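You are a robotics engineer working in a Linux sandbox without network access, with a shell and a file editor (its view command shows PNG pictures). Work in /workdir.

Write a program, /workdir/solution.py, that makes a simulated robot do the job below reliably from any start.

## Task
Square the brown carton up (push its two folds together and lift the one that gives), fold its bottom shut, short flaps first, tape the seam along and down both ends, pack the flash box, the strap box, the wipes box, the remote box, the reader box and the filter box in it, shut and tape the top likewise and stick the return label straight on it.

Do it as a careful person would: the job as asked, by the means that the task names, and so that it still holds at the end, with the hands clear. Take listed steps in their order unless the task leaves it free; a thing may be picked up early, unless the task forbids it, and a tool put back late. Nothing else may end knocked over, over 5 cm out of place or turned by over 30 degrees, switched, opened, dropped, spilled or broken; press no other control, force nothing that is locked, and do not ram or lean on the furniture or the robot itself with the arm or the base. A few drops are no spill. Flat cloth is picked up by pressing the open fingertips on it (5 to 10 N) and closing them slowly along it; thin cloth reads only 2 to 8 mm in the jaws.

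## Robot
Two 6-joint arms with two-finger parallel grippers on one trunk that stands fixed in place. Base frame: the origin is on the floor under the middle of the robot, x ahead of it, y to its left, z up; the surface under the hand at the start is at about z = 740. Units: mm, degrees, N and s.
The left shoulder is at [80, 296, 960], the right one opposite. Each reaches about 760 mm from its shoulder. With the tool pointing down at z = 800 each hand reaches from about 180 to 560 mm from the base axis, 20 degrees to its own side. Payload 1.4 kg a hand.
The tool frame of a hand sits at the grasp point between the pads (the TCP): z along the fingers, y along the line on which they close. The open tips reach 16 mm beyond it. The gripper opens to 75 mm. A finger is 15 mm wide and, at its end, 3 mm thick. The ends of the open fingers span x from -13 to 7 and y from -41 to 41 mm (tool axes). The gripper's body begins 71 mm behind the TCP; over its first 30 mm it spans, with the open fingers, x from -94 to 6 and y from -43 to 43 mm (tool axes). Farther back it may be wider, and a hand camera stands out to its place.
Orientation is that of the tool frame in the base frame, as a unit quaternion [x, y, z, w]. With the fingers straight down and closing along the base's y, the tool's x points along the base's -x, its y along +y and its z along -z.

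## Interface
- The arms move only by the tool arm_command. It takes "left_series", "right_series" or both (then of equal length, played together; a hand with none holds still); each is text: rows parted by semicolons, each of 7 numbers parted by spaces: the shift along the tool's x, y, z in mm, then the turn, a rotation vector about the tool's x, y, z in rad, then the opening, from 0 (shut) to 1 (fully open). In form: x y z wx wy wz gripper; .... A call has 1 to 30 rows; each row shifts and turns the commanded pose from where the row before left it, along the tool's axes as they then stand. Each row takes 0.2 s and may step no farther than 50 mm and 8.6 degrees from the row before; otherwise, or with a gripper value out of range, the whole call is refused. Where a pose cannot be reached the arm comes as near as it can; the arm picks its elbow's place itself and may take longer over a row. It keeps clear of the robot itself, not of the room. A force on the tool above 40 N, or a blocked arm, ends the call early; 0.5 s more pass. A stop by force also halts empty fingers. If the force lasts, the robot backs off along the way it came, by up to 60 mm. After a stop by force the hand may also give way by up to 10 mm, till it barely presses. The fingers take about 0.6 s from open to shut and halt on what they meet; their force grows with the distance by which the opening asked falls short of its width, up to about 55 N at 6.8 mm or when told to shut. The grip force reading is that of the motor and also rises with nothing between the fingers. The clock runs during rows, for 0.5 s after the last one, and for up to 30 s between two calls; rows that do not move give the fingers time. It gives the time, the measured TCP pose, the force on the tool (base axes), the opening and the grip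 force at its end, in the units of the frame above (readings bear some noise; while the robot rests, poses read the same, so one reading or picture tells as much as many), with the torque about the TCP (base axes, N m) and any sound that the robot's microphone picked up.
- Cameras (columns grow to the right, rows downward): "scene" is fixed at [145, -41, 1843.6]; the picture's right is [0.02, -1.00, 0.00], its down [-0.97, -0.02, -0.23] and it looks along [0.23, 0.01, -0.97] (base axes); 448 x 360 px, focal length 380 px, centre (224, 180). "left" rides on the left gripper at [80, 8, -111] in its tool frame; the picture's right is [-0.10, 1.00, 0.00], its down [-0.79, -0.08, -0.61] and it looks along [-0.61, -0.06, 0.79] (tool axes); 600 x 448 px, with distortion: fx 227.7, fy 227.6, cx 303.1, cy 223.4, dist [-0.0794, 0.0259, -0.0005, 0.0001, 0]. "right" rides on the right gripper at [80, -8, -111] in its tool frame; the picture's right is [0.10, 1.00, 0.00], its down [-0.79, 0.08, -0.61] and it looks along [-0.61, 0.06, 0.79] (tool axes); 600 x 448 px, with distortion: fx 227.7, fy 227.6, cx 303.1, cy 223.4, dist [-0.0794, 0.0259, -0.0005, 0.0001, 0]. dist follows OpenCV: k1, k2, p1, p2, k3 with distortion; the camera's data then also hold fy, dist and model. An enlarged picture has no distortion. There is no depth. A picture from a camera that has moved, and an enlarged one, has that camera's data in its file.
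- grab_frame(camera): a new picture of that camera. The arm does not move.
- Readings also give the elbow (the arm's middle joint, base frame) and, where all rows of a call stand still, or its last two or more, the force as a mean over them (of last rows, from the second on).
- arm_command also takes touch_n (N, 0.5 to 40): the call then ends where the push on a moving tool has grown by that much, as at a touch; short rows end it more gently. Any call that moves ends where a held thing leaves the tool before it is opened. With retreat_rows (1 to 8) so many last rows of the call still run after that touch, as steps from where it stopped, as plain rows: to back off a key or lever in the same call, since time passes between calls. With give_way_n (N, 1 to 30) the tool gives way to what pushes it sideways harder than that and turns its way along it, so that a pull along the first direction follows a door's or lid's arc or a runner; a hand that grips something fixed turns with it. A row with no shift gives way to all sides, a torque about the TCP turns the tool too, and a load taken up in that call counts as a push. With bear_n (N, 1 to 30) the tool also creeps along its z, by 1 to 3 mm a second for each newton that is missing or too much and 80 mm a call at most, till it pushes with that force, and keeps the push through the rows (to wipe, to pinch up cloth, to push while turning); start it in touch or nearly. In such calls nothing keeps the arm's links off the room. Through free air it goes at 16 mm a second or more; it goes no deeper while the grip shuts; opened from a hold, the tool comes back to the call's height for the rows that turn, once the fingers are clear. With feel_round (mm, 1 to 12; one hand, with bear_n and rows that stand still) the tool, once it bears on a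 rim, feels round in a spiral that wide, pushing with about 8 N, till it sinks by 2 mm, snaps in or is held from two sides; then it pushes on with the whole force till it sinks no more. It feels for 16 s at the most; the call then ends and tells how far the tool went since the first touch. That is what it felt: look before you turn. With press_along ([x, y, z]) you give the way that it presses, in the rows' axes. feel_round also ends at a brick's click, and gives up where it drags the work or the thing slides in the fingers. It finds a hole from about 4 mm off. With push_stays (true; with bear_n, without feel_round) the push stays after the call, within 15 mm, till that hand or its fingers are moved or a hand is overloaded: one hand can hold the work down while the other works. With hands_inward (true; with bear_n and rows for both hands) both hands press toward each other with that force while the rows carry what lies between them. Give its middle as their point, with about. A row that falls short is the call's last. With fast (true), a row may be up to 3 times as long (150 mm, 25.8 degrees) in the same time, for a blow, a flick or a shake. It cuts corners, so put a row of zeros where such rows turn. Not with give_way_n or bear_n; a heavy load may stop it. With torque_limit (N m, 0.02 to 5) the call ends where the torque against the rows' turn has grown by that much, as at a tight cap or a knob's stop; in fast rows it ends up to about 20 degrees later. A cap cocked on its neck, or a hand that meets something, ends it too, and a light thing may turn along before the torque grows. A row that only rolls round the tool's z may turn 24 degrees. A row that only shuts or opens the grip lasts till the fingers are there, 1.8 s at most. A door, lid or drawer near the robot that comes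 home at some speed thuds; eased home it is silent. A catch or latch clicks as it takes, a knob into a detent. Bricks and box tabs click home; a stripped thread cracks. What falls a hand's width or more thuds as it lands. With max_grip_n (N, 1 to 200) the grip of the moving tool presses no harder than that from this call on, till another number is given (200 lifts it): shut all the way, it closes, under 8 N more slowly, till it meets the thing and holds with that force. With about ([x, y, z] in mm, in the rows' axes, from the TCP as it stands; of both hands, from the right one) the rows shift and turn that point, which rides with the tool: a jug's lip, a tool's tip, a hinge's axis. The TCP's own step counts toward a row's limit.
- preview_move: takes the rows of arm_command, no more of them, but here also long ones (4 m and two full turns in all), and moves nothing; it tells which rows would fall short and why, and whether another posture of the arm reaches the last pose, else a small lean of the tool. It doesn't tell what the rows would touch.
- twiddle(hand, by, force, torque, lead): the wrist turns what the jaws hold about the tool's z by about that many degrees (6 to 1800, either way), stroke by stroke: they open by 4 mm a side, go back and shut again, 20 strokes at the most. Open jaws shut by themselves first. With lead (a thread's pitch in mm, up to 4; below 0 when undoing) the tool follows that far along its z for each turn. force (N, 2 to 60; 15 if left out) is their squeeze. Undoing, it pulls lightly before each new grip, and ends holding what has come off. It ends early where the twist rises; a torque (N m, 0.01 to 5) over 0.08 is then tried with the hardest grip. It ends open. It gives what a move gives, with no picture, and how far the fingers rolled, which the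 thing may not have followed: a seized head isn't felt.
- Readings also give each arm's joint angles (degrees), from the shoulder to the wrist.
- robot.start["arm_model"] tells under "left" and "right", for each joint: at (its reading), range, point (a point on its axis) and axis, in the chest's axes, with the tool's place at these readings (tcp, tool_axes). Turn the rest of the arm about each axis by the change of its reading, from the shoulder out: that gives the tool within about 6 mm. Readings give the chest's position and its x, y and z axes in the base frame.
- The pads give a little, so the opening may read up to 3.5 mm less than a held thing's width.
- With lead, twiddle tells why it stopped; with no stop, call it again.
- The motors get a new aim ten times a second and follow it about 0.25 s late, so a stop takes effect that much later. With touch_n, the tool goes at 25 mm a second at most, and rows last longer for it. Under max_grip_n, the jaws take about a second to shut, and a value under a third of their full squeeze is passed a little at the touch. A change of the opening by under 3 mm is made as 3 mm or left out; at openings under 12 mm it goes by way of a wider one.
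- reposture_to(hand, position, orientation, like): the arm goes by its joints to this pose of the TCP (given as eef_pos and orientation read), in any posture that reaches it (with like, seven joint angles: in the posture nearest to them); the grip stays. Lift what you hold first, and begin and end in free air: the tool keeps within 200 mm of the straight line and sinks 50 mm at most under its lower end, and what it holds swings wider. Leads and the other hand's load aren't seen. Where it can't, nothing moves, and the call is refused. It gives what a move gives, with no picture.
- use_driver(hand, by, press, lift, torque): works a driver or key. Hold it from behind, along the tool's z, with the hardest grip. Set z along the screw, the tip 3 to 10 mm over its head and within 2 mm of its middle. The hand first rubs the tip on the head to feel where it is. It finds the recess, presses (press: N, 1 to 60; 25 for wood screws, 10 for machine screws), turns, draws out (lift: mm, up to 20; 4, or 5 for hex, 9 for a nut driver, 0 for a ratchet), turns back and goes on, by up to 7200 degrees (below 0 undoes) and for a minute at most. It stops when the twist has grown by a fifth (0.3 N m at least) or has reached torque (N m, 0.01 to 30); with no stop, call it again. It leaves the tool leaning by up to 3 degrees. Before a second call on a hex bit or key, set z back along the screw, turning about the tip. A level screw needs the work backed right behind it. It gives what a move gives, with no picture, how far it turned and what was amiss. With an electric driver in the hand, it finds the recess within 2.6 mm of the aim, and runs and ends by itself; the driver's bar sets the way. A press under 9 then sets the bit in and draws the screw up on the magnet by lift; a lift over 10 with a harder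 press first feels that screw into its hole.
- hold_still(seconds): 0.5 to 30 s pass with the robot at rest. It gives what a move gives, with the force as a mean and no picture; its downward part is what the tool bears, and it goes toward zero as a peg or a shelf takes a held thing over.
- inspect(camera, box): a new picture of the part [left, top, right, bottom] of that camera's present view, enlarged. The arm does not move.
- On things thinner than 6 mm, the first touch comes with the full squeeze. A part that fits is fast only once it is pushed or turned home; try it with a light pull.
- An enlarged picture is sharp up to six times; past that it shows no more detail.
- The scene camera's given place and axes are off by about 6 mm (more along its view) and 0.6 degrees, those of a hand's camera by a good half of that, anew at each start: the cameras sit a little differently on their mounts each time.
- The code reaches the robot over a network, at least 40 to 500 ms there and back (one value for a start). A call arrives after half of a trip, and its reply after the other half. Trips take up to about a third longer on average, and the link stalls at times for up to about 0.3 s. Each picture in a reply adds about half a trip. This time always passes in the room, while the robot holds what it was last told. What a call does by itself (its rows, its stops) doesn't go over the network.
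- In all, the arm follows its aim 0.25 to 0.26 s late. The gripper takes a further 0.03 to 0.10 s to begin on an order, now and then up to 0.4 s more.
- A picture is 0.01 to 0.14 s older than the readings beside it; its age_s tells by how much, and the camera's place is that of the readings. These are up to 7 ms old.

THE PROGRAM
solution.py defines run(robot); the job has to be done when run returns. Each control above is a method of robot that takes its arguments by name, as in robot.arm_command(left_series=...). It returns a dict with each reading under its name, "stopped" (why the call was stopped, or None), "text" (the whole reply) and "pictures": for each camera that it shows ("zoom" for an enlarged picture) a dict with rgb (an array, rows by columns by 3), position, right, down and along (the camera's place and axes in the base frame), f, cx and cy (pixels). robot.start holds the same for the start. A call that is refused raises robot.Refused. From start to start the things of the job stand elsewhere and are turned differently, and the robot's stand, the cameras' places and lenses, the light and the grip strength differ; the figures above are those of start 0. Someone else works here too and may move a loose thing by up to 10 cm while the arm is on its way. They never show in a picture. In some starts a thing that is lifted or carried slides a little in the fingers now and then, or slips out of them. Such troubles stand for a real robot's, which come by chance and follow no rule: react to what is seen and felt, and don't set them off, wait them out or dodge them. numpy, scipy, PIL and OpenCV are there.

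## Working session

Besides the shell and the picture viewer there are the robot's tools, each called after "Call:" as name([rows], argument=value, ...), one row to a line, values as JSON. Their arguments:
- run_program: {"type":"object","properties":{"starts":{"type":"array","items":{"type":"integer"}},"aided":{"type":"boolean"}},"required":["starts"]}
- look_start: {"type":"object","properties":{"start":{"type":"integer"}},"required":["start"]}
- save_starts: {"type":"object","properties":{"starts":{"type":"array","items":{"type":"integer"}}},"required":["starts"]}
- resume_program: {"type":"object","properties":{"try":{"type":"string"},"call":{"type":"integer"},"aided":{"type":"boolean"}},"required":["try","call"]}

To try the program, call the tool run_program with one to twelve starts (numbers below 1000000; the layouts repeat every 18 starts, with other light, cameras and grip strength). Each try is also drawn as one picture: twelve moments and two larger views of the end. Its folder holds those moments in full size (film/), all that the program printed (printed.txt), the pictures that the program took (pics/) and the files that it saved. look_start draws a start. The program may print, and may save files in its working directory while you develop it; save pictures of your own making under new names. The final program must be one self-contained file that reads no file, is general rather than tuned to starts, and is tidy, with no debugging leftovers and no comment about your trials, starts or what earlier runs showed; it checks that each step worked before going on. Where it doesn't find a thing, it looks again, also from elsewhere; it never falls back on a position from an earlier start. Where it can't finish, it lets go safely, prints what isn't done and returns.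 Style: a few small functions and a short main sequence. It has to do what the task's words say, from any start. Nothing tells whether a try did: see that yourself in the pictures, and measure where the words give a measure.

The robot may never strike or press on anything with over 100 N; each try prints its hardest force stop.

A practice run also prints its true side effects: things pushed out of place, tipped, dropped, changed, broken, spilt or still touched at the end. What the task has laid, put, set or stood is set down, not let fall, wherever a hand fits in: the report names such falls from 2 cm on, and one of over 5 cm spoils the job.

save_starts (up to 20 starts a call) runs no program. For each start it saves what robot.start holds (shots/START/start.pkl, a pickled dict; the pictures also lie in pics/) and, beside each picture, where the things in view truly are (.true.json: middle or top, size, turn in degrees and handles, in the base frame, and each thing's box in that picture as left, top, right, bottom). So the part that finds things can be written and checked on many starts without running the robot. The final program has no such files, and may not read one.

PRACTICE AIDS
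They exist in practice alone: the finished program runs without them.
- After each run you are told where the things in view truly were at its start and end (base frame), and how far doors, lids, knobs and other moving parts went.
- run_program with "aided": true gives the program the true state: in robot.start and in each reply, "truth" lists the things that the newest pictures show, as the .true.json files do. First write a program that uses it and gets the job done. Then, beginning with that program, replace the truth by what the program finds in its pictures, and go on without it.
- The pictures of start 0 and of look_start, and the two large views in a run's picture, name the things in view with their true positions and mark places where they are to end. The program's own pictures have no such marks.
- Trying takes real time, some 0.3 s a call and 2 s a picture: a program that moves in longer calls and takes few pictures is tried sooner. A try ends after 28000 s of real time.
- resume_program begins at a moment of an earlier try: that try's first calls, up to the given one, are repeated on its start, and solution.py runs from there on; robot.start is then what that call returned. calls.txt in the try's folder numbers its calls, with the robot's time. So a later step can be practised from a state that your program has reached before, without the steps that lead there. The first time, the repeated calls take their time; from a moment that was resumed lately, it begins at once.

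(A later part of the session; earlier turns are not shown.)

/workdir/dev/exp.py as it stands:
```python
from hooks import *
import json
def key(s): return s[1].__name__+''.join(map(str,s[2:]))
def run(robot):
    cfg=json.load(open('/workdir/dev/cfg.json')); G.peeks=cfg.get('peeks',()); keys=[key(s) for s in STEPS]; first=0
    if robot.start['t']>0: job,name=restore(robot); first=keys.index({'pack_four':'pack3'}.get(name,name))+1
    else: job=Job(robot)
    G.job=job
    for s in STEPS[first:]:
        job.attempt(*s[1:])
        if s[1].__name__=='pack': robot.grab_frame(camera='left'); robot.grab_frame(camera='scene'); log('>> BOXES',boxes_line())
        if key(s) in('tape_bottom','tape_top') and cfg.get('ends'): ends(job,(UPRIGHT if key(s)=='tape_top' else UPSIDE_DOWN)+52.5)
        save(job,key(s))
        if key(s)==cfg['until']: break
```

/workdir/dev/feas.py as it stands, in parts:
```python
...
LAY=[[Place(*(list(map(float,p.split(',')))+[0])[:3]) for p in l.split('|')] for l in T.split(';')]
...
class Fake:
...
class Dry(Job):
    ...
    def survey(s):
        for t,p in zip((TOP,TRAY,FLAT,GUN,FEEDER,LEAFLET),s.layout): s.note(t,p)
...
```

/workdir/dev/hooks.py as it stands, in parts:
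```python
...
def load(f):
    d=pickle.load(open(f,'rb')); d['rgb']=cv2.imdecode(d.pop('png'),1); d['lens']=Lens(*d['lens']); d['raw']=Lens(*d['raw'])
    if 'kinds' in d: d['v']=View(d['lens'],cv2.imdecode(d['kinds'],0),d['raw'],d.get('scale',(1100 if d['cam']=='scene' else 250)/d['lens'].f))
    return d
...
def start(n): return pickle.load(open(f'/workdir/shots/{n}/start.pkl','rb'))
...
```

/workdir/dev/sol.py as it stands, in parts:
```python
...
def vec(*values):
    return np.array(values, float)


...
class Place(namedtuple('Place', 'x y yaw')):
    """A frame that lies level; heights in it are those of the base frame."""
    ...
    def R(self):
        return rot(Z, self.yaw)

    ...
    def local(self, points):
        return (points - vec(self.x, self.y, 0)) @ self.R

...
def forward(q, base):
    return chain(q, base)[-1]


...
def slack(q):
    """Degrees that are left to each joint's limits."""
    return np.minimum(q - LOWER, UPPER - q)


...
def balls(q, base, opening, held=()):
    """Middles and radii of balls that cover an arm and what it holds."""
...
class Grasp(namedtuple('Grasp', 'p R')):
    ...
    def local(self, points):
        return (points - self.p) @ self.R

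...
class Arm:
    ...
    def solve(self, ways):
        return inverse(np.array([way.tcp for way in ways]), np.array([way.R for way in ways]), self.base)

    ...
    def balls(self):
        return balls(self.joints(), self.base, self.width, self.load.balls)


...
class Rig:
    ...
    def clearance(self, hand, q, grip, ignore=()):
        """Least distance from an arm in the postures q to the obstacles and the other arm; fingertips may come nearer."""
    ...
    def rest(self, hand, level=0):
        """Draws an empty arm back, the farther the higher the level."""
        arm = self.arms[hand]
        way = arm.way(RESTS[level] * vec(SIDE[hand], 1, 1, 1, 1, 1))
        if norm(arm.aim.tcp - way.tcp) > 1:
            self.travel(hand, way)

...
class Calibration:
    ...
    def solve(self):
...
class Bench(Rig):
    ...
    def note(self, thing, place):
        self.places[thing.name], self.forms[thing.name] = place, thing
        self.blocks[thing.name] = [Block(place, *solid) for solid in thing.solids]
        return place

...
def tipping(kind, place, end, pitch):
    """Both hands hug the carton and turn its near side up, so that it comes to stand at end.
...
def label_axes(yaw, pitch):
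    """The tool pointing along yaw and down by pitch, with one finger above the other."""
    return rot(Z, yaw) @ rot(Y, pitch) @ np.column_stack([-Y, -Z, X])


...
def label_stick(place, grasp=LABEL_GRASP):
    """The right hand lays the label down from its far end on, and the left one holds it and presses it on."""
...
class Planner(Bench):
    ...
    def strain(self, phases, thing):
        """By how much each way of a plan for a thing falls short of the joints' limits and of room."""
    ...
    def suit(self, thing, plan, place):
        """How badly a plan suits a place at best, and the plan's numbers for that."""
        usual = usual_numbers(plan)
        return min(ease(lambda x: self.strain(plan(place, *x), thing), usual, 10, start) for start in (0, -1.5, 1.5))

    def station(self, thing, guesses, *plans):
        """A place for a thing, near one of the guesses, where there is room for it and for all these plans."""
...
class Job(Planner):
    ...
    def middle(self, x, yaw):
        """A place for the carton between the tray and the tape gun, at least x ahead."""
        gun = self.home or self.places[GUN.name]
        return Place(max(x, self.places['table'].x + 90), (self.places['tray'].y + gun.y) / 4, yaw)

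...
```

View /workdir/pics/m.png

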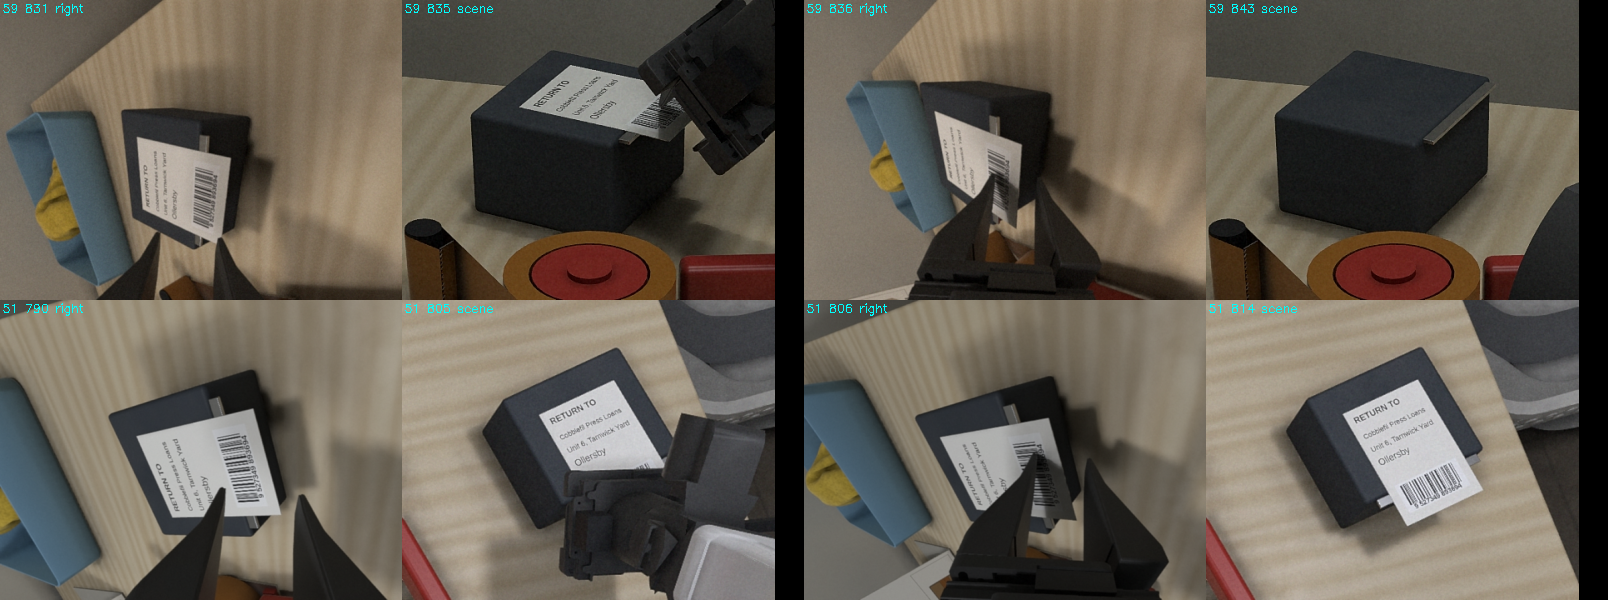

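```bash
cd /workdir; cat > /tmp/lp.py <<'E'
from feas import *
os.makedirs('/tmp/dry',exist_ok=True); os.chdir('/tmp/dry')
def axes(yaw,pitch,aside): return rot(Z,yaw)@rot(Y,pitch)@label_axes(aside,0)
def pick(feeder,pitch,aside):
    def way(back,up,grip):
        return Way(feeder.at(-22-33*cos(pitch)-back,0,817+33*sin(pitch)+up),axes(feeder.yaw,pitch,aside),grip,ZERO,ZERO)
    return (dict(right=[way(35,70,34)]),dict(right=[way(35,-10,34),way(5,-12,34)]),dict(right=[way(0,0,0)]),dict(right=[way(10,60,0),way(0,130,0)]))
for n in (15,5,17,1,0,13,2):
    f=Fake(start(0)); j=Dry(Spy(f)); j.layout=LAY[n]; j.worst={}; j.survey(); j.note(SEALED,Place(400,20,22)); j.rest(LEFT,1)
    p=j.layout[4]; print(n,p,j.suit(FEEDER,label_pick,p))
    for pitch in (15,25,35,45,55):
        print('  ',pitch,' '.join('%3.0f'%j.strain(pick(p,pitch,a),FEEDER).max() for a in range(-90,61,15)))
E
cd dev; PYTHONPATH=.:$PYTHONPATH python3 /tmp/lp.py; cd ..; W=200 tools/ll 31 '=== take_label' 40 | grep -vE '^#.* l p' | head -24
```

```text
=== take_label call 984 t=1994.8 cpu 128 wall 1787
@985 stick_label/find carton [404.8 23.1 21.9] in[414 25 748] 22.0
GRASP@990 label [5 0 -6] [0 12 0] true-was [39.6 46.1 -37.2] true-now [37.9 38.8 -35] tilt 40 age 0
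@992 stick_label/find carton [405.8 23.6 22.4] btf=90 fbf=90 ftf=90 ltf=90 lw=89 rtf=92 in[414 25 748] 22.0
#995 t=2013.3 stick_label r p[386.4 -20.2 967.4] e[-5.3 -4.5 1.9] F[0.5 -0.6 -0.7] w0.4 
#996 t=2015.1 stick_label r p[386.3 -19.4 930.4] e[-5.4 -3.6 4.9] F[-0.1 -0.2 0.1] w0.4 
#997 t=2021.8 stick_label r p[370.5 -26.5 858.9] e[-3.7 -3.5 7.4] F[0.5 -0.2 -0.2] w0.4 
#999 t=2029.9 stick_label r p[369.6 -25 858.4] e[-4.6 -2 4.9] F[0 0 -0.6] w11.3 
#1000 t=2034.2 stick_label r p[334.8 -41.2 896.4] e[-6 -4.5 0.9] F[1 -1.7 -0.5] w11.3 
@1009 stick_label/find carton [404.8 22.6 21.9] btf=90 ftf=90 lbf=90 ltf=90 lw=89 rtf=92 in[413 25 748] 22.0
@1009 stick_label label [416.4 -6.2 21.9] 
@1011 stick_label/find label [401.1 -2.2 35] 
FAIL stick_label:1864 < attempt:1909 the label is not straight on the carton
>> in[413 25 748] 22.0
@1013 stick_label/find carton [404.8 22.6 21.9] in[413 25 748] 22.0
@1013 stick_label label [416.4 -6.2 21.9] 
@1015 stick_label/find label [401.1 -2.2 35] 
FAIL stick_label:1864 < attempt:1909 the label is not straight on the carton
>> in[413 25 748] 22.0
@1017 stick_label/find carton [404.8 22.6 21.9] in[413 25 748] 22.0
@1017 stick_label label [416.4 -6.2 21.9] 
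@1019 stick_label/find label [401 -1.7 34.2] 
FAIL stick_label:1864 < attempt:1909 the label is not straight on the carton
>> in[413 25 748] 22.0Traceback (most recent call last):
  File "/tmp/lp.py", line 9, in <module>
    f=Fake(start(0)); j=Dry(Spy(f)); j.layout=LAY[n]; j.worst={}; j.survey(); j.note(SEALED,Place(400,20,22)); j.rest(LEFT,1)
                                                                                                               ~~~~~~^^^^^^^^
  File "/workdir/dev/sol.py", line 480, in rest
    self.travel(hand, way)
    ~~~~~~~~~~~^^^^^^^^^^^
  File "/workdir/dev/sol.py", line 466, in travel
    stopped = self.go(hand, *(arm.way(q, way.grip) for q in postures[:-1]), way, step=48, turn=8.4)
  File "/workdir/dev/sol.py", line 425, in go
    return self.move(**{hand: ways}, **options)
           ~~~~~~~~~^^^^^^^^^^^^^^^^^^^^^^^^^^^
  File "/workdir/dev/feas.py", line 52, in move
    cl={n:s.clearance(h,q,p[h][0].grip,[m for m in [*s.blocks,*HANDS] if m!=n]).min() for n in s.blocks if n not in('carton','home','work') and not(n.endswith(' box') and 'pack' in name) and not(n=='tape gun' and ('gun' in name or 'tape' in name)) and not(n in('table','tray') and a.held) and not(n=='label feeder' and name=='take_label')}
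                                                                                                                                                                                                                               ^^^^
NameError: name 'name' is not defined
```

```bash
cd /workdir; sed -i 's/; j.rest(LEFT,1)//' /tmp/lp.py; cd dev; PYTHONPATH=.:$PYTHONPATH python3 /tmp/lp.py; cd ..; grep -h 'GRASP.*label' runs/12[0-9]_start*/log.txt | cut -c1-60; ls runs/128_start31/p09[89]*.pkl runs/128_start31/p101[01]*.pkl| xargs -n1 basename | xargs; tools/v 128:31:980,981,989,990,991,992,1011 128:20:808
```

```text
15 Place(x=363.0, y=-448.0, yaw=9.0) (np.float64(9.663210433385233), [np.float64(62.645894654951334), np.float64(-22.329172732589825)])
   15  53  54  69  86 114  70  37  70  26  27  40
   25  53  44  56  74  80  41  40  64  47  27  39
   35  53  32  38  50  46  23  38  67  63  42  39
   45  54  19  17  20  23  18  35  56  69  56  43
   55  54   9  10  16  17  16  30  47  64  69  55
5 Place(x=447.0, y=-473.0, yaw=-14.0) (np.float64(2.5620313191692348), [np.float64(47.189484870265645), np.float64(-3.709079044469004)])
   15  60  22  10  13  30  43  49  39  13  44  32
   25  60  18  10   9   4  14  16  10   7  44  53
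   35  60  16  11   7   0   5   8   5  10  40  69
   45  59  15  10   4   0   0   0   0  11  35  69
   55  59  15   9   1   0   0   0   0  10  30  58
17 Place(x=423.0, y=-415.0, yaw=23.0) (np.float64(7.495792493131949), [np.float64(51.600251932182466), np.float64(-27.912897637046072)])
   15  46  50  59  66  62  36  34  71  26  36  50
   25  46  43  48  51  40  15  40  65  46  31  49
   35  46  36  34  30  16  20  40  67  61  41  48
   45  47  28  19  13  13  23  39  59  71  55  49
   55  47  19   7   9  14  23  36  51  67  67  54
1 Place(x=478.0, y=-452.0, yaw=-3.0) (np.float64(1.2371577019259843), [np.float64(40.20267182933557), np.float64(3.41106479075576)])
   15  60   5   9  22  33  39  36  19  15  65  31
   25  60   4   0   1   9  12   7   2  23  68  39
   35  59   2   0   0   0   3   3   5  24  58  55
   45  59   1   0   0   0   0   0   7  23  49  69
   55  58   1   0   0   0   0   0   7  21  42  67
0 Place(x=474.0, y=-510.0, yaw=0.0) (np.float64(0.09624941266113844), [np.float64(26.225877948816777), np.float64(-3.6854346557311404)])
   15  18  14  21  28  33  30  17   9  55  38  49
   25  18  11  14  11  12   5   3  19  52  58  46
   35  19  11  14   5   0   0   7  22  48  71  45
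   45  26  11  13   3   0   1  10  23  43  67  56
   55  36  10  11   1   0   2  10  22  38  57  68
13 Place(x=518.0, y=-456.0, yaw=34.0) (np.float64(2.960475975159798), [np.float64(13.810236816298477), np.float64(-21.418547428745054)])
   15  27  29  30  26  13  11  45  56  43  83 106
   25  27  25  21  12  10  24  50  68  38  78 105
   35  28  20  12  11  18  31  51  69  52  76 105
   45  28  18  16  18  24  34  50  67  64  76 106
   55  36  26  22  23  28  36  48  61  70  79 109
2 Place(x=491.0, y=-486.0, yaw=-9.0) (np.float64(0.33834759004746867), [np.float64(33.010201817560564), np.float64(1.1141593077854675)])
   15  73  11   7  13  23  30  29  18   4  52  28
   25  73   9   5   8   3   4   2   0  12  49  49
   35  72   7   5   6   0   0   0   0  15  44  64
   45  72   5   5   3   0   0   0   1  16  39  70
   55  71   4   4   0   0   0   0   2  15  34  60
GRASP@813 label [-1. 0. -5.] [0. 0. 0.] true-was [44.2 24.2 
GRASP@808 label [-1.5 0. -6. ] [0. -0.4 0. ] true-was [41.2 
GRASP@785 label [-2.5 0. -5.5] [0. 0. 0.] true-was [58. 13.9
GRASP@990 label [5. 0. -6.] [0. 12. 0.] true-was [39.6 46.1 
GRASP@798 label [-1.5 0. -1.5] [0. 0. 0.] true-was [42.4 9.9
p0980_scene.pkl p0981_right.pkl p0985_scene.pkl p0989_scene.pkl p0990_left.pkl p0991_scene.pkl p0992_left.pkl p1010_scene.pkl p1011_scene.pkl
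```

View /workdir/pics/m.png

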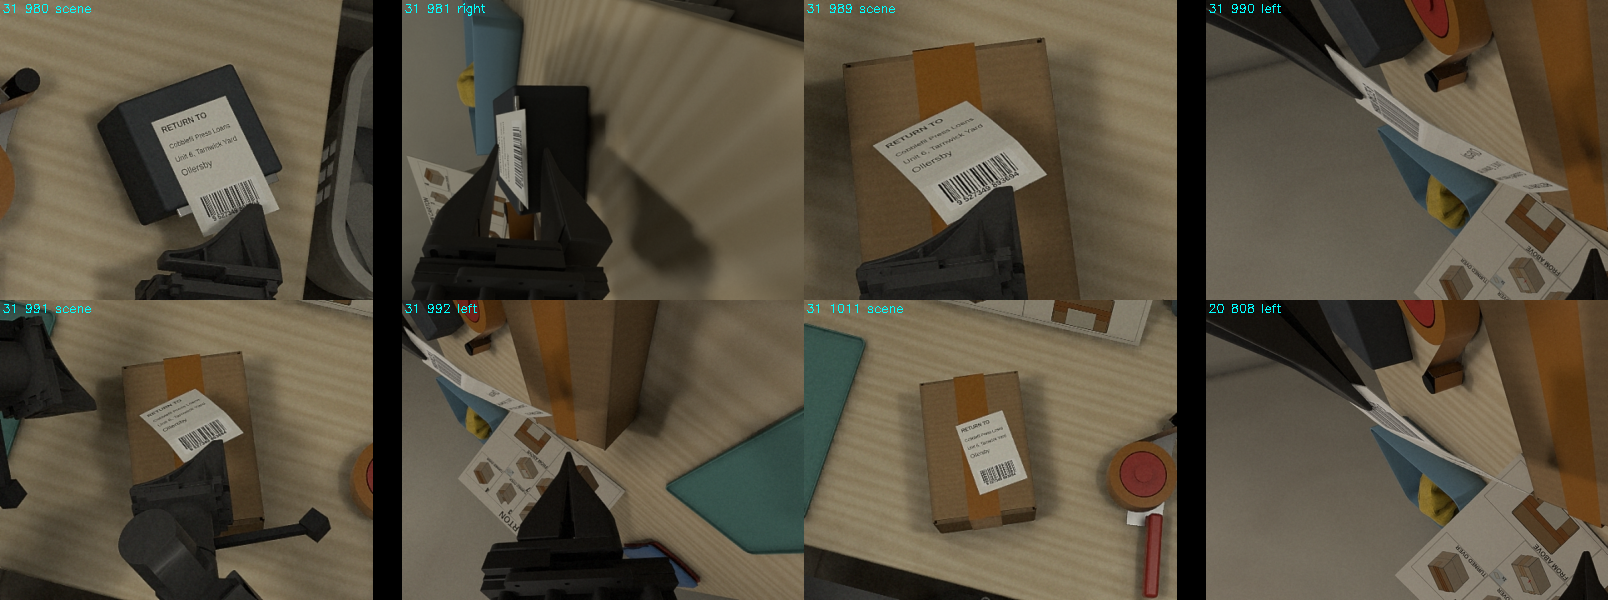

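```bash
cd /workdir; cat > /tmp/lp.py <<'E'
from feas import *
os.makedirs('/tmp/dry',exist_ok=True); os.chdir('/tmp/dry')
def axes(yaw,pitch,aside,flip): return rot(Z,yaw)@rot(Y,pitch)@label_axes(aside,0)@rot(Z,flip)
def pick(feeder,pitch,aside,flip):
    def way(back,up,grip):
        return Way(feeder.at(-22-33*cos(pitch)-back,0,817+33*sin(pitch)+up),axes(feeder.yaw,pitch,aside,flip),grip,ZERO,ZERO)
    return [way(25,50,34),way(25,-pitch/2,34),way(0,0,0),way(0,60,0),way(-20,130,0)]
for n in (15,17,13):
    f=Fake(start(0)); j=Dry(Spy(f)); j.layout=LAY[n]; j.worst={}; j.survey(); j.note(SEALED,Place(400,20,22)); a=j.right
    p=j.layout[4]; print(n,p)
    for flip in 0,180:
      for pitch in (25,40,55,70,85):
        out=[]
        for asd in range(-75,46,15):
            q=a.solve(pick(p,pitch,asd,flip)); s=slack(q).min(0); c=j.clearance(RIGHT,q,34,('label feeder',*HANDS)).min()
            out.append('%4.0fj%d/%3.0f'%(s.min(),s.argmin(),min(c,99)))
        print('  ',flip,pitch,' '.join(out))
E
cd dev; PYTHONPATH=.:$PYTHONPATH python3 /tmp/lp.py
```

```text
15 Place(x=363.0, y=-448.0, yaw=9.0)
   0 25  -31j3/-31  -42j3/-52  -58j3/-34  -64j3/-37  -33j3/-28  -25j5/-18  -59j5/-17  -47j5/ 11  -21j5/ 28
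   0 40  -14j3/-20  -16j3/-28  -21j3/-10  -14j2/-10  -11j2/ -5  -24j5/ -2  -48j5/ -8  -61j5/ 12  -45j5/ 32
   0 55    5j3/ -5    0j2/ -5   -4j2/ 15   -6j2/ 20   -5j5/ 25  -19j5/ 17  -36j5/ 15  -53j5/ 28  -60j5/ 43
   0 70    9j2/ -8    8j2/ 13    5j2/ 32    5j2/ 52   -3j5/ 45  -13j5/ 43  -25j5/ 46  -38j5/ 52  -51j5/ 61
   0 85    8j5/-14   14j5/ 13   12j5/ 33    7j5/ 53    1j5/ 60   -7j5/ 61  -16j5/ 62  -26j5/ 63  -36j5/ 65
   180 25  -68j3/-45  -76j3/-37  -60j3/-29  -17j3/-10    2j2/-17   17j2/-21   22j4/ -8   15j3/ 30  -14j3/ 28
   180 40  -44j3/-17  -39j3/-11  -14j2/ -5   -6j2/ 13    6j2/  3   21j2/  7   36j4/ 19   15j3/ 43  -10j3/ 30
   180 55  -10j3/  2   -9j2/  3   -6j2/ 28    2j2/ 33   14j2/ 32   27j2/ 39   28j3/ 49    9j3/ 48  -11j3/ 31
   180 70    0j2/  1    1j2/ -1    5j2/ 33   13j2/ 54   24j2/ 63   29j3/ 62   16j3/ 62    1j3/ 52  -16j3/ 32
   180 85    9j2/ -4   13j2/ -5   18j2/ 29   26j2/ 63   25j3/ 62   14j3/ 61    3j3/ 60  -10j3/ 53  -24j3/ 33
17 Place(x=423.0, y=-415.0, yaw=23.0)
   0 25  -31j3/ -8  -36j3/-42  -39j3/-36  -29j3/-16   -3j5/-16  -26j5/ 15  -60j5/ 41  -44j5/ 54  -21j3/ 53
   0 40  -21j3/ -1  -16j3/-26  -10j3/ -5   -4j2/ 16  -10j5/ 23  -28j5/ 41  -50j5/ 52  -61j5/ 64  -42j5/ 65
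   0 55  -10j3/ -0    2j5/ -0    2j5/ 25   -4j5/ 48  -12j5/ 62  -25j5/ 63  -40j5/ 64  -56j5/ 65  -61j5/ 66
   0 70  -12j5/ -5   -2j5/ 13   -1j5/ 32   -5j5/ 52  -11j5/ 62  -20j5/ 62  -30j5/ 63  -42j5/ 65  -54j5/ 67
   0 85  -20j5/ -8   -5j5/ 13   -2j5/ 33   -4j5/ 53   -8j5/ 60  -14j5/ 61  -22j5/ 62  -30j5/ 63  -40j3/ 65
   180 25  -52j3/-49  -45j3/-28  -25j3/-16    3j2/  9   15j2/ 27   26j4/ 16   22j4/ 25    5j3/ 37  -28j3/ 28
   180 40  -34j3/-24  -16j3/  7   -2j2/ 23    6j2/ 40   19j2/ 44   35j2/ 42   33j3/ 51    6j3/ 43  -23j3/ 30
   180 55  -12j3/ -1   -0j2/ 28    4j2/ 52   14j2/ 65   26j2/ 64   41j3/ 63   22j3/ 62   -0j3/ 48  -26j3/ 31
   180 70    6j2/  4    8j2/ 25   14j2/ 50   24j2/ 65   36j2/ 63   25j3/ 62    9j3/ 62  -10j3/ 52  -38j3/ 32
   180 85   13j2/ -4   18j2/ 22   26j2/ 45   36j2/ 63   23j3/ 62    9j3/ 61   -6j3/ 60  -28j3/ 53  -51j3/ 33
13 Place(x=518.0, y=-456.0, yaw=34.0)
   0 25  -14j3/ 12  -11j3/ 20   -2j3/ 23    0j5/ 27  -13j5/ 45  -38j5/ 53  -59j5/ 54  -33j5/ 54  -69j3/ 23
   0 40   -8j3/  5   -3j5/ 17   -5j5/ 30  -11j5/ 43  -22j5/ 56  -39j5/ 62  -60j5/ 63  -53j5/ 64  -67j3/ 38
   0 55  -17j5/ -0  -13j5/ 15  -13j5/ 31  -18j5/ 48  -26j5/ 62  -37j5/ 63  -50j5/ 64  -60j5/ 65  -71j3/ 40
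   0 70  -29j5/ -5  -22j5/ 13  -20j5/ 32  -22j5/ 52  -26j5/ 62  -33j5/ 62  -42j5/ 63  -51j5/ 65  -80j3/ 23
   0 85  -41j5/ -8  -30j5/ 13  -25j5/ 33  -23j5/ 53  -25j5/ 60  -28j5/ 61  -35j3/ 62  -64j3/ 48  -93j3/  0
   180 25  -17j3/ 20   -4j3/ 17   13j3/ 39   35j3/ 54   32j4/ 54   24j4/ 53   10j3/ 45  -54j3/  7  -94j3/-42
   180 40   -7j3/ 25   12j3/ 46   28j2/ 65   39j2/ 64   46j4/ 63   38j3/ 62   -1j3/ 56  -50j3/ 23  -89j2/-31
   180 55    4j3/ 14   25j2/ 46   32j2/ 66   45j2/ 65   47j3/ 64   21j3/ 63  -21j3/ 62  -60j2/ 25  -97j2/-29
   180 70   13j3/  4   30j2/ 41   40j2/ 67   50j3/ 65   29j3/ 63   -3j3/ 62  -42j2/ 59  -78j2/  9 -110j2/-33
   180 85   21j3/ -4   38j2/ 35   49j2/ 65   34j3/ 63    7j3/ 62  -34j2/ 61  -68j2/ 31  -99j2/-13 -125j2/-45
```

```bash
cd /workdir; grep -n "^def fit" -A26 src/3_see.py; tools/ed <<'E'
fn('label_axes','''
def label_axes(yaw, pitch):
    """The tool pointing along yaw and down by pitch, with one finger above the other and the camera on the left."""
    return rot(Z, yaw) @ rot(Y, pitch) @ np.column_stack([Y, Z, X])
''')
fn('label_pick','''
def label_pick(feeder, pitch=25):
    """Slips the jaws over the label's free end, lifts it into line with them, grips it and peels it off the feeder."""
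    def ways(grip, *stops):
        return [Way(feeder.at(along, 0, z), label_axes(feeder.yaw, pitch), grip, ZERO, 17 * Z) for along, z in stops]

    pinch = vec(-22 - 18 * cos(pitch), 816 + 18 * sin(pitch))
    return (dict(right=ways(34, (-72, 890))), dict(step=10, right=ways(34, (-72, 822), (-42, 814))),
            dict(step=5, right=ways(34, pinch)), dict(right=ways(0, pinch), max_grip_n=200),
            dict(step=8, right=ways(0, pinch + (-20, 15), pinch + (-20, 50), pinch + (-5, 130))))
''')
E
cat > /tmp/lp.py <<'E'
from feas import *
os.makedirs('/tmp/dry',exist_ok=True); os.chdir('/tmp/dry')
for n in range(18):
    f=Fake(start(0)); j=Dry(Spy(f)); j.layout=LAY[n]; j.worst={}; j.survey(); j.home=j.layout[3]; c=j.note(SEALED,Place(400,20,22)); a=j.right
    p=j.layout[4]; cost,(pitch,)=j.suit(FEEDER,label_pick,p); w=[w for ph in label_pick(p,pitch) for w in ph['right']]; q=a.solve(w); s=slack(q).min(0)
    end=j.station(SEALED,[j.middle(410,25)],lambda end,pitch=25: tipping(SHIFT,c,end,pitch),lambda place:label_stick(place))
    st=j.strain(label_stick(end),SEALED); w=[w for ph in label_stick(end) for w in ph.get('right',())]; s2=slack(a.solve(w)).min(0)
    print(n,'cost %.1f pitch %.0f slack %.0f j%d clear %.0f'%(cost,pitch,s.min(),s.argmin(),j.clearance(RIGHT,q,34,('label feeder',*HANDS)).min()),'| lay',vec(*end),'%.1f'%st.max(),'%.0f j%d'%(s2.min(),s2.argmin()))
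E
cd dev; PYTHONPATH=.:$PYTHONPATH python3 /tmp/lp.py
```

```text
209:def fit(views, model, start, steps, halvings=4, spread=np.inf):
210-    """The model's numbers that agree best with the views; spread tells how far they should stray from start."""
211-    def worth(x):
212-        shape = model(*x)
213-        return sum(view.score(shape) for view in views) - 30 * (((x - start) / spread) ** 2).sum()
214-
215-    return climb(worth, start, steps, halvings)
0 cost 0.0 pitch 25 slack 28 j2 clear 56 | lay [426.5  15.5  19.5] 0.1 9 j2
1 cost 0.0 pitch 25 slack 14 j2 clear 30 | lay [404.6  39.7  23.4] 0.0 9 j2
2 cost 0.0 pitch 25 slack 17 j2 clear 33 | lay [419.1  24.   20.9] 0.1 9 j2
3 cost 0.0 pitch 25 slack 19 j2 clear 56 | lay [447.3  46.4  14.9] 0.0 9 j5
4 cost 0.0 pitch 25 slack 25 j2 clear 56 | lay [443.4  -4.   16.4] 0.0 9 j2
5 cost 0.6 pitch 36 slack 9 j2 clear 49 | lay [417.   26.4  21.2] 0.0 9 j2
6 cost 0.0 pitch 25 slack 42 j2 clear 56 | lay [434.4   6.   18.1] 0.1 9 j2
7 cost 0.0 pitch 25 slack 18 j2 clear 48 | lay [401.4  47.5  23.8] 0.0 10 j2
8 cost 0.0 pitch 25 slack 18 j2 clear 40 | lay [408.5  35.5  22.7] 0.0 9 j2
9 cost 0.0 pitch 25 slack 48 j5 clear 56 | lay [483.4  -3.7   8.5] 0.0 10 j5
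10 cost 0.0 pitch 25 slack 15 j5 clear 56 | lay [399.4  65.9  23.5] 0.0 13 j5
11 cost 0.0 pitch 25 slack 30 j3 clear 56 | lay [449.   44.6  14.6] 0.0 9 j5
12 cost 0.0 pitch 25 slack 22 j2 clear 56 | lay [416.3  27.2  21.3] 0.0 9 j2
13 cost 0.0 pitch 25 slack 24 j4 clear 56 | lay [407.   37.2  23. ] 0.0 9 j2
14 cost 0.0 pitch 25 slack 48 j4 clear 56 | lay [452.1   0.3  14.7] 0.0 12 j2
15 cost 0.5 pitch 35 slack 20 j2 clear 8 | lay [408.6  35.5  22.7] 0.0 9 j2
16 cost 0.0 pitch 25 slack 32 j4 clear 56 | lay [417.7  25.6  21.1] 0.0 9 j2
17 cost 0.0 pitch 25 slack 25 j4 clear 8 | lay [401.7  44.1  23.8] 0.0 9 j2
```

```bash
cd /workdir; W=190 tools/ll 24 '=== flip_again' 42 | cut -c1-200
```

```text
=== flip_again call 421 t=950.3 cpu 59 wall 703
@422 take/approach/find flash box [597.4 277.5 -3.5] off[-5.6 4.5 0.5]
@426 take/approach/find flash box [593.4 278.5 -4.2] off[-9.6 5.5 -0.2]
#427 t=960.1 take_box/take/approach l p[579.4 283.2 843.6] e[-2.6 3.8 -2.3] F[-0.3 0.6 -0.7] w74.8 
#428 t=964.5 take_box/take/approach l p[601.9 283.6 769] e[-1.2 5.8 3.1] F[1.9 0 -0.8] w74.8 
#432 t=970.3 pack/take_box/take l p[599.4 280.5 765.5] e[-3.7 2.7 -0.4] F[-1.1 0.3 0.6] w51.9 
#433 t=973.3 pack/take_box/take l p[579.1 281.7 850.4] e[-3 2.3 -5.5] F[3.1 0.8 -1.1] w51.9 
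GRASP@437 flash box [4 0 0.5] [-0 0.8 -0] true-was [6.9 -4.5 1.1] true-now [3.5 -4.4 -1.5] tilt 4 age 0
@439 pack/find carton [398.9 -28.9 -0.3] fbf=90 lbf=90 lw=88 in[410 -34 748] 179.0
#440 t=983.7 pack l p[447.6 -26 966] e[-3.4 3.2 -5.7] F[2.3 -2.3 0.4] w51.9 
#441 t=989.2 pack l p[456.4 -22.6 843.6] e[-1.7 -25.3 63.9] F[-0.2 -2 26.4] w51.9 
FAIL do:1507 < pack:1828 < attempt:1909 a hand was stopped
>> bbf=90 fbf=90 lbf=90 lw=88 in[408 -34 763] 179.0
#443 t=992.0 recover l p[453.1 -25.5 852.2] e[-3.4 -2.9 8.7] F[2.6 -2.8 3.6] w51.9 
#444 t=995.0 recover l p[440.6 -21 974.4] e[-2.6 4.3 -0.3] F[1.4 -0.6 -0.4] w51.9 
GRASP@448 flash box [-0 -0 -4] [-0 0.4 -0] true-was [5.9 -5.6 -0.5] true-now [4 -5.5 3.1] tilt 2 age 0
#449 t=1004.9 recover/lay l p[593.2 280.6 773.9] e[-2.6 2.2 0.9] F[0.9 0 -2] w51.9 
#450 t=1006.1 recover/lay l p[590.6 281.3 767.1] e[-5.1 2.9 -2.8] F[0.3 -0.6 -1.6] w51.9 
#451 t=1007.5 recover/lay l p[591.9 281.3 767.5] e[-3.8 2.9 -2.4] F[-0.1 0 0.5] w74.8 
#452 t=1010.1 recover/lay l p[573.3 283 845.8] e[-2.1 3.2 -4.1] F[-0.4 0.2 0.1] w74.8 
@452 recover/lay flash box [593.4 278.5 -4.2] off[-0.6 2.5 -0.2]
@455 take/approach/find flash box [588.4 280.5 -3.8] off[-5.6 4.5 0.2]
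@459 take/approach/find flash box [584.9 281.5 -4.5] off[-9.1 5.5 -0.5]
#460 t=1025.5 take_box/take/approach l p[571.7 285.9 842.8] e[-1.8 3.5 -3.1] F[0.4 -0.4 -0.4] w74.5 
#461 t=1030.0 take_box/take/approach l p[593.7 285.5 767.9] e[-1 4.7 2] F[1.2 -0.2 0.1] w74.5 
#465 t=1035.7 pack/take_box/take l p[593.2 285.2 767.1] e[-1.4 4.4 1.2] F[0.2 0.3 0.2] w51.9 
#466 t=1038.5 pack/take_box/take l p[571 285.4 849.9] e[-2.6 3 -6.1] F[1.8 -0.4 -1.4] w51.6 
GRASP@470 flash box [2 0 0] [-0 0.8 -0] true-was [5.1 -4.7 -1.1] true-now [3.1 -4.6 -2.2] tilt 4 age 0
@472 pack/find carton [392.4 -29.9 -1.8] lbf=90 lw=88 rtf=8 in[404 -36 748] 177.0
#473 t=1049.0 pack l p[443.1 -24.5 961.6] e[-3.1 7.1 -10.1] F[-1.4 2.2 -1.8] w51.6 
#474 t=1054.5 pack l p[453.9 -22.2 843.2] e[-0.3 -22.3 63.3] F[0.2 -1.3 23.3] w51.6 
FAIL do:1507 < pack:1828 < attempt:1909 a hand was stopped
>> bbf=90 lbf=90 lw=88 rtf=8 in[402 -36 760] 177.0
#476 t=1057.2 recover l p[454.1 -25.5 857.3] e[0.2 -3.3 14.1] F[1.2 -2 4.5] w51.6 
#477 t=1060.3 recover l p[437.8 -21 974.8] e[-2.5 3.7 0.8] F[-0.3 -1.7 -1] w51.6 
GRASP@481 flash box [-0 -0 -4] [-0 0.4 -0] true-was [6.4 -5.5 -0.5] true-now [4.4 -5.3 3] tilt 1 age 0
#482 t=1070.5 recover/lay l p[586.9 284.6 774] e[-2.1 3.4 0.8] F[1.6 -1.2 -1.8] w51.6 
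#483 t=1071.7 recover/lay l p[583.6 284.1 767.5] e[-5.4 2.9 -2.7] F[-2.8 0 -0.4] w51.9 
#484 t=1073.1 recover/lay l p[584.5 284.1 767.8] e[-4.5 2.8 -2.4] F[0 -0.8 0.6] w74.8 
#485 t=1075.7 recover/lay l p[567.1 284.1 844.6] e[-1.5 1.3 -5.6] F[0.3 -0.6 -0.4] w74.8 
@485 recover/lay flash box [584.9 281.5 -4.5] off[-0.1 2.5 -0.5]
@488 take/approach/find flash box [579.4 283.5 -4] off[-5.6 4.5 0]
```

```bash
cd /workdir; Q=1 W=190 tools/ll 24 '=== flip_again' 11 | tail -2;  Q=1 W=190 tools/ll 22 '=== flip_again' 11 | tail -4; W=200 tools/ll 24 '=== flip_once' 30 | grep '^@' | tail -2;  tools/v 128:24:436,437,438,439 128:24:471,472 128:22:402,403,404,405; ls runs/128_start24/film
```

```text
#440 t=983.7 pack l p[447.6 -26 966] e[-3.4 3.2 -5.7] F[2.3 -2.3 0.4] w51.9 q[-46 38 54 61 -24 -43] 
#441 t=989.2 pack l p[456.4 -22.6 843.6] e[-1.7 -25.3 63.9] F[-0.2 -2 26.4] w51.9 q[-47 46 70 43 -29 -40] 
GRASP@395 flash box [1.5 -0 0.5] [0 0.7 -0] true-was [17.5 -2.5 -2.7] true-now [16.2 -2.4 -3.9] tilt 3 age 0
@397 pack/find carton [412.5 -0.6 0.8] fbf=90 lbf=90 lw=88 in[435 -3 748] -180.0
#398 t=754.1 pack l p[470 3.3 964.7] e[-0.3 3.1 -6.9] F[1.3 -0.8 -0.9] w51.8 q[-41 38 55 59 -20 -38] 
#399 t=759.2 pack l p[476.2 34.2 782.9] e[-0.7 2 1.5] F[0 0.6 -0.3] w51.8 q[-42 51 75 34 -33 -35] 
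@426 take/approach/find flash box [593.4 278.5 -4.2] off[-9.6 5.5 -0.2]
@439 pack/find carton [398.9 -28.9 -0.3] fbf=90 lbf=90 lw=88 in[410 -34 748] 179.0
00_0s.png
01_38s.png
02_81s.png
03_153s.png
04_232s.png
05_324s.png
06_448s.png
07_623s.png
08_816s.png
09_990s.png
10_1111s.png
11_1197s.png
```

View /workdir/pics/m.png

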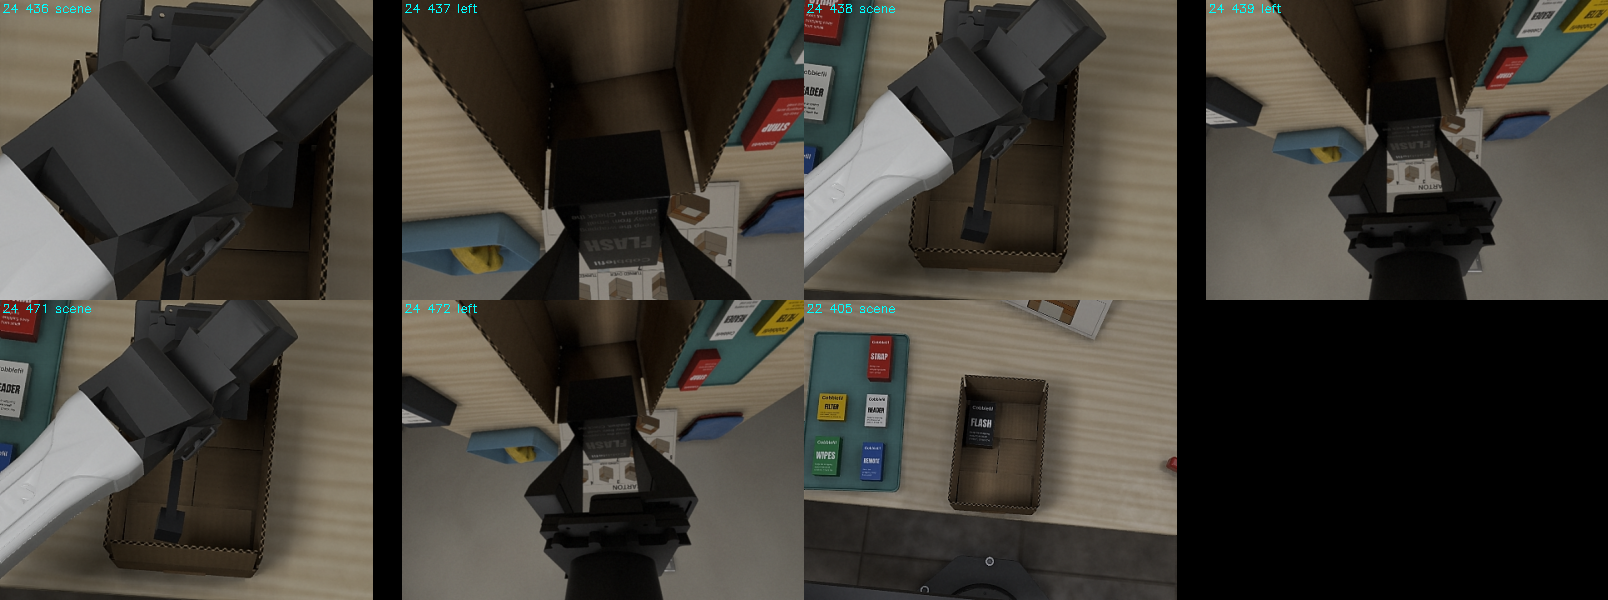

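```bash
cd /workdir; cat > /tmp/c.py <<'E'
from hooks import *
d=pickle.load(open('/workdir/runs/128_start24/s_flip_again.pk','rb')); j=d['job']; a=j.left
print(a.offsets,a.base,a.mount)
c=Place(398.9,-28.9,-.3)
for q in ([-46,38,54,61,-24,-43],[-47,46,70,43,-29,-40]):
    q=vec(*q)+a.offsets; p,R=forward(q,a.base); m,r=balls(q,a.base,52)
    print('tcp',c.local(p),'z',R[:,2],'x',R[:,0],'cam',c.local(p+R@(80,8,-111)))
    print(np.c_[c.local(m),r][[3,4,5,6,7,8,9,10,11,12,13,14]].round().astype(int).tolist())
E
cd dev; PYTHONPATH=.:$PYTHONPATH python3 /tmp/c.py; cd ..; sed -n '440,443p' runs/128_start24/calls.txt | cut -c1-200; ls runs/128_start24/pics | sed -n '1,3p'; python3 - <<'E'
import cv2,numpy as np
a=[cv2.imread(f'/workdir/runs/128_start24/film/{n}.png') for n in ('09_990s','10_1111s')]
cv2.imwrite('/workdir/pics/m.png',np.hstack(a)); print(a[0].shape)
E
```

```text
[0.4 0.5 0.2 2.  1.4 2.4] [ 65.3 305.1 965. ] [-0.5 -0.4 -4.   0.3 -0.3  0. ]
tcp [ 42.6   3.2 988.8] z [ 0.5 -0.  -0.8] x [-0.8  0.  -0.5] cam [ -84.7   11.  1039. ]
[[-98, 93, 1224, 42], [-32, 25, 1220, 42], [25, -32, 1175, 38], [-10, 3, 1153, 35], [16, 23, 1067, 28], [16, -17, 1067, 28], [56, 24, 1098, 28], [56, -16, 1098, 28], [15, 3, 1114, 32], [-98, 3, 1047, 20], [-67, 3, 1067, 12], [-37, 3, 1086, 12]]
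tcp [ 46.9   9.  857.3] z [ 0.5  0.1 -0.8] x [-0.8  0.1 -0.5] cam [-79.3  12.3 910.6]
[[-78, 63, 1133, 42], [-20, 1, 1090, 42], [33, -53, 1037, 38], [-4, -15, 1020, 35], [22, 17, 938, 28], [21, -22, 932, 28], [62, 11, 968, 28], [61, -28, 962, 28], [21, -10, 981, 32], [-93, 3, 918, 20], [-61, 0, 937, 12], [-32, -4, 955, 12]]
440 983.7 s arm_command
441 989.2 s arm_command
442 989.7 s grab_frame
443 992.0 s arm_command
000_left.json
000_left.png
000_right.json
(400, 640, 3)
```

View /workdir/pics/m.png

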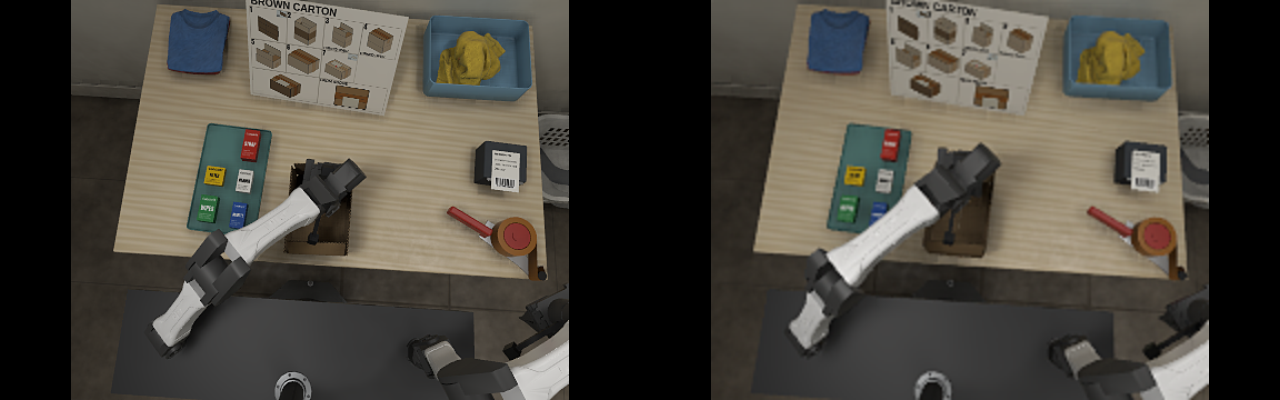

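```bash
cd /workdir; for d in runs/12[78]_start*; do echo "$(basename $d) $(grep '>> BOXES' $d/log.txt | sed -n '2p' | cut -c9-80) | $(grep '>> BOXES' $d/log.txt | tail -1 | cut -c9-220)"; done | sed 's/  */ /g; s/\. / /g; s/\.\]/]/g'; grep -n "def boxes_line" -A8 dev/hooks.py | cut -c1-250
```

```text
127_start21 | 
127_start23 fla[51 34 767]2/0 str[53 -36 763]-0/0 | fla[-52 -34 767]1/0 str[-57 37 763]-1/0 wip[ 6 33 782]-1/90 rem[13 -20 780]0/90 rea[55 40 758]-2/0 fil[55 -36 757]1/0
127_start30 fla[60 36 767]-3/0 str[59 -37 763]0/0 | fla[-60 -37 767]-2/0 wip[-48 21 793]-1/0 rem[-49 -24 800]-1/0 rea[45 39 758]1/0 fil[46 -34 757]2/0
127_start33 fla[51 39 767]-1/0 str[58 -38 763]1/0 | fla[-51 -40 767]0/0 str[-62 37 763]-2/0 wip[-2 36 784]-6/67 rem[13 -47 782]7/63 rea[62 44 758]-2/0 fil[70 -30 757]9/0
128_start20 fla[59 38 767]0/0 str[59 -37 763]1/0 | fla[-59 -38 767]0/0 str[-59 36 763]0/0 wip[-55 40 793]5/0 rem[-52 -42 800]-3/0 rea[45 46 758]-3/0 fil[44 -34 757]0/0
128_start22 fla[53 40 767]0/0 str[57 -34 763]4/0 | fla[-52 -40 767]0/0 str[-57 34 763]3/0 wip[-45 38 793]4/0 rem[-45 -43 800]-2/0 rea[59 42 758]-2/0 fil[56 -40 757]0/0
128_start24 | 
128_start25 | 
128_start31 fla[54 40 767]1/0 str[57 -39 763]1/0 | fla[-53 -39 767]1/0 str[-57 39 763]1/0 wip[-48 40 793]4/0 rem[-47 -41 800]-4/0 rea[54 42 758]-4/0 fil[52 -36 757]1/0
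128_start51 fla[49 34 767]0/0 str[54 -35 763]3/0 | fla[-49 -35 767]0/0 str[-53 35 763]2/0 wip[-46 37 793]4/0 rem[-42 -23 800]5/0 rea[55 40 758]-1/0 fil[53 -35 757]2/0
128_start57 fla[50 37 767]-2/0 str[55 -35 763]2/0 | fla[-50 -37 767]-3/0 str[-54 34 763]1/0 wip[-44 37 793]-1/0 rem[-41 -34 800]1/0 rea[51 44 758]-4/0 fil[50 -35 757]0/0
128_start59 fla[55 38 767]-1/0 str[58 -39 763]1/0 | fla[-55 -39 767]-1/0 str[-59 38 763]1/0 wip[-51 38 793]3/0 rem[-47 -40 800]-3/0 rea[55 39 758]-3/0 fil[52 -37 757]0/0
134:def boxes_line():
135-    i=G.truth['brown carton inside']; P=Place(*i['top'][:2],i['yaw']).facing(G.job.places['carton'].yaw)
136-    return ' '.join(f"{b.name[:3]}{P.local(vec(*t['centre'])).round()}{wrap(t['yaw']+90-P.yaw,180):.0f}/{t.get('tilt')}" for b in BOXES for t in [G.truth.get(b.name)] if t and t['n']>G.n-3 and norm(P.local(vec(*t['centre']))[:2])<170)
137-
138-_recover=Planner.recover
139-def recover(s):
140-    peek(s); return _recover(s)
141-class Enough(Exception): pass
142-def failed(s,why):
```

```bash
cd /workdir; W=190 tools/ll 25 '=== shut_bottom' 200 | grep -nE 'FAIL' | head -3;  W=190 tools/ll 25 '=== shut_bottom' 200 | awk '/GRASP@.*gun/{c++} c>=1' | head -28; W=190 tools/ll 25 '=== shut_bottom' 200 | grep '^@' | head -9
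```

```text
47:FAIL do:1507 < seal:1774 < tape_bottom:1879 < attempt:1909 a hand was stopped
88:FAIL do:1507 < seal:1774 < tape_bottom:1879 < attempt:1909 a hand was stopped
GRASP@365 tape gun [-2.5 -0 2.5] [0 0 0] true-was [-6.7 -2.1 -0.9] true-now [-5.7 0.9 0.9] tilt 91 age 0
#366 t=721.5 tape_bottom/seal l p[411.4 43.4 920] e[12.6 -4.6 1] F[0.4 -2.3 12] w0.0 
#366 t=721.5 tape_bottom/seal r p[580.2 -18.2 933.9] e[-4.4 3.5 2.9] F[-1.8 -0.3 -4.2] w21.9 
#367 t=723.2 tape_bottom/seal r p[565.1 -12.1 880.2] e[-3.2 2.1 2.2] F[-1.3 -0.2 -4.7] w21.9 
#368 t=725.7 tape_bottom/seal l p[407.4 45.1 920.4] e[8.7 -2.9 1.4] F[-4.6 0.5 9.4] w0.0 {'heard': 'rip'} 
#368 t=725.7 tape_bottom/seal r p[532.4 4.8 878.4] e[-19 11.2 0.4] F[6.3 -3.4 -4.7] w22.0 
#369 t=732.7 tape_bottom/seal l p[406.2 44.5 920] e[7.5 -3.5 1] F[-0.5 -1.7 12.4] w0.0 {'heard': 'rip, rip'} 
#369 t=732.7 tape_bottom/seal r p[526.1 1.3 926.5] e[-3.7 -2.2 -4] F[1.7 -0.1 0.3] w21.9 
#370 t=739.8 tape_bottom/seal l p[391.9 46.6 920.3] e[-6.9 -1.4 1.3] F[-2.2 0.9 11.9] w0.0 
#370 t=739.8 tape_bottom/seal r p[496.9 -48.1 898.1] e[25.2 -78.2 -32.4] F[7.2 -4.3 -2.9] w21.9 
FAIL do:1507 < seal:1774 < tape_bottom:1879 < attempt:1909 a hand was stopped
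>> bbf=89 fbf=90 lbf=91 lw=90 in[409 49 911] -29.0
#372 t=742.2 recover l p[386.9 43.1 927.2] e[-4.9 -4.2 9.9] F[0.5 0.9 0.6] w9.9 {'heard': 'snap'} 
#373 t=745.0 recover l p[393.4 73.7 1022] e[-0.1 5.2 -18.3] F[-2.7 2.1 -5.1] w9.7 
#374 t=746.8 recover r p[414 63 1059.5] e[0.9 -2.1 4.5] F[0.9 -1.1 -2.9] w21.9 
#375 t=749.5 recover r p[395.8 47 1178.4] e[-4.6 1.4 4.2] F[-0.8 -0.1 -5.1] w21.9 
GRASP@380 tape gun [-0.5 -0 1.5] [0 1.5 0] true-was [-0.4 -0.7 -2.7] true-now [-0.5 -0.9 -3] tilt 3 age 0
#381 t=765.5 recover/lay r p[363.1 -431.8 754.6] e[-0.2 -5.3 3.2] F[-0.6 -0.2 -4.1] w21.9 
#382 t=766.6 recover/lay r p[362.4 -431 752.4] e[-0.9 -4.6 4.1] F[-0.4 -1.6 -0.2] w21.9 
#383 t=768.8 recover/lay r p[361.8 -431.3 752.4] e[-1.4 -4.9 4.1] F[0.1 -0.4 0.3] w59.9 
#384 t=771.3 recover/lay r p[355.5 -437.3 826.4] e[-3 0.6 -2] F[-0.4 0.2 0.2] w59.9 
@384 recover/lay tape gun [344.2 -471.9 67.3] off[0.2 6.1 0.3]
%388 form/examine/find scores [[25845], [34344], [32128], [30330]]
%389 examine/find/seek scores [[30751], [38858], [37207], [35185]]
@389 form/examine/find carton [322.4 94.3 -25] bbf=89 lbf=90 lw=92 in[327 90 911] -26.0
%394 shut_long_flaps/form/examine scores [[29879, 54004], [36887, 64225], [35293, 65044], [34317, 54040]]
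@394 shut_long_flaps/form/examine carton [323.4 93.8 -28] 
@396 shut_long_flaps/approach/find carton [324.9 92.3 -25.5] bbf=89 fbf=90 lbf=90 lw=92 in[327 90 911] -26.0
@307 shut_long_flaps/form/find carton [350.9 4.2 -87.4] lw=87 in[347 6 911] -86.0
@308 shut_long_flaps/swivel/find carton [350.9 4.2 -87.4] lw=87 in[347 6 911] -86.0
@309 swivel/approach/find carton [350.9 4.2 -87.4] lw=87 in[347 6 911] -86.0
@313 swivel/approach/find carton [347.4 5.2 -85.4] lbf=86 lw=87 rbf=87 in[347 6 911] -86.0
@322 seal/shut_long_flaps/swivel carton [447.5 40.6 -21.1] 
@325 shut_long_flaps/swivel/find carton [446.5 37.6 -22.1] lbf=86 lw=87 rbf=87 in[443 37 911] -22.0
@326 shut_long_flaps/approach/find carton [447 37.1 -22.1] in[443 37 911] -22.0
@332 shut_long_flaps/approach/find carton [447 39.1 -22.1] lbf=86 lw=87 rbf=87 in[443 37 911] -22.0
@344 tape_bottom/seal/shut_long_flaps carton [447 39.1 -22.1] 
```

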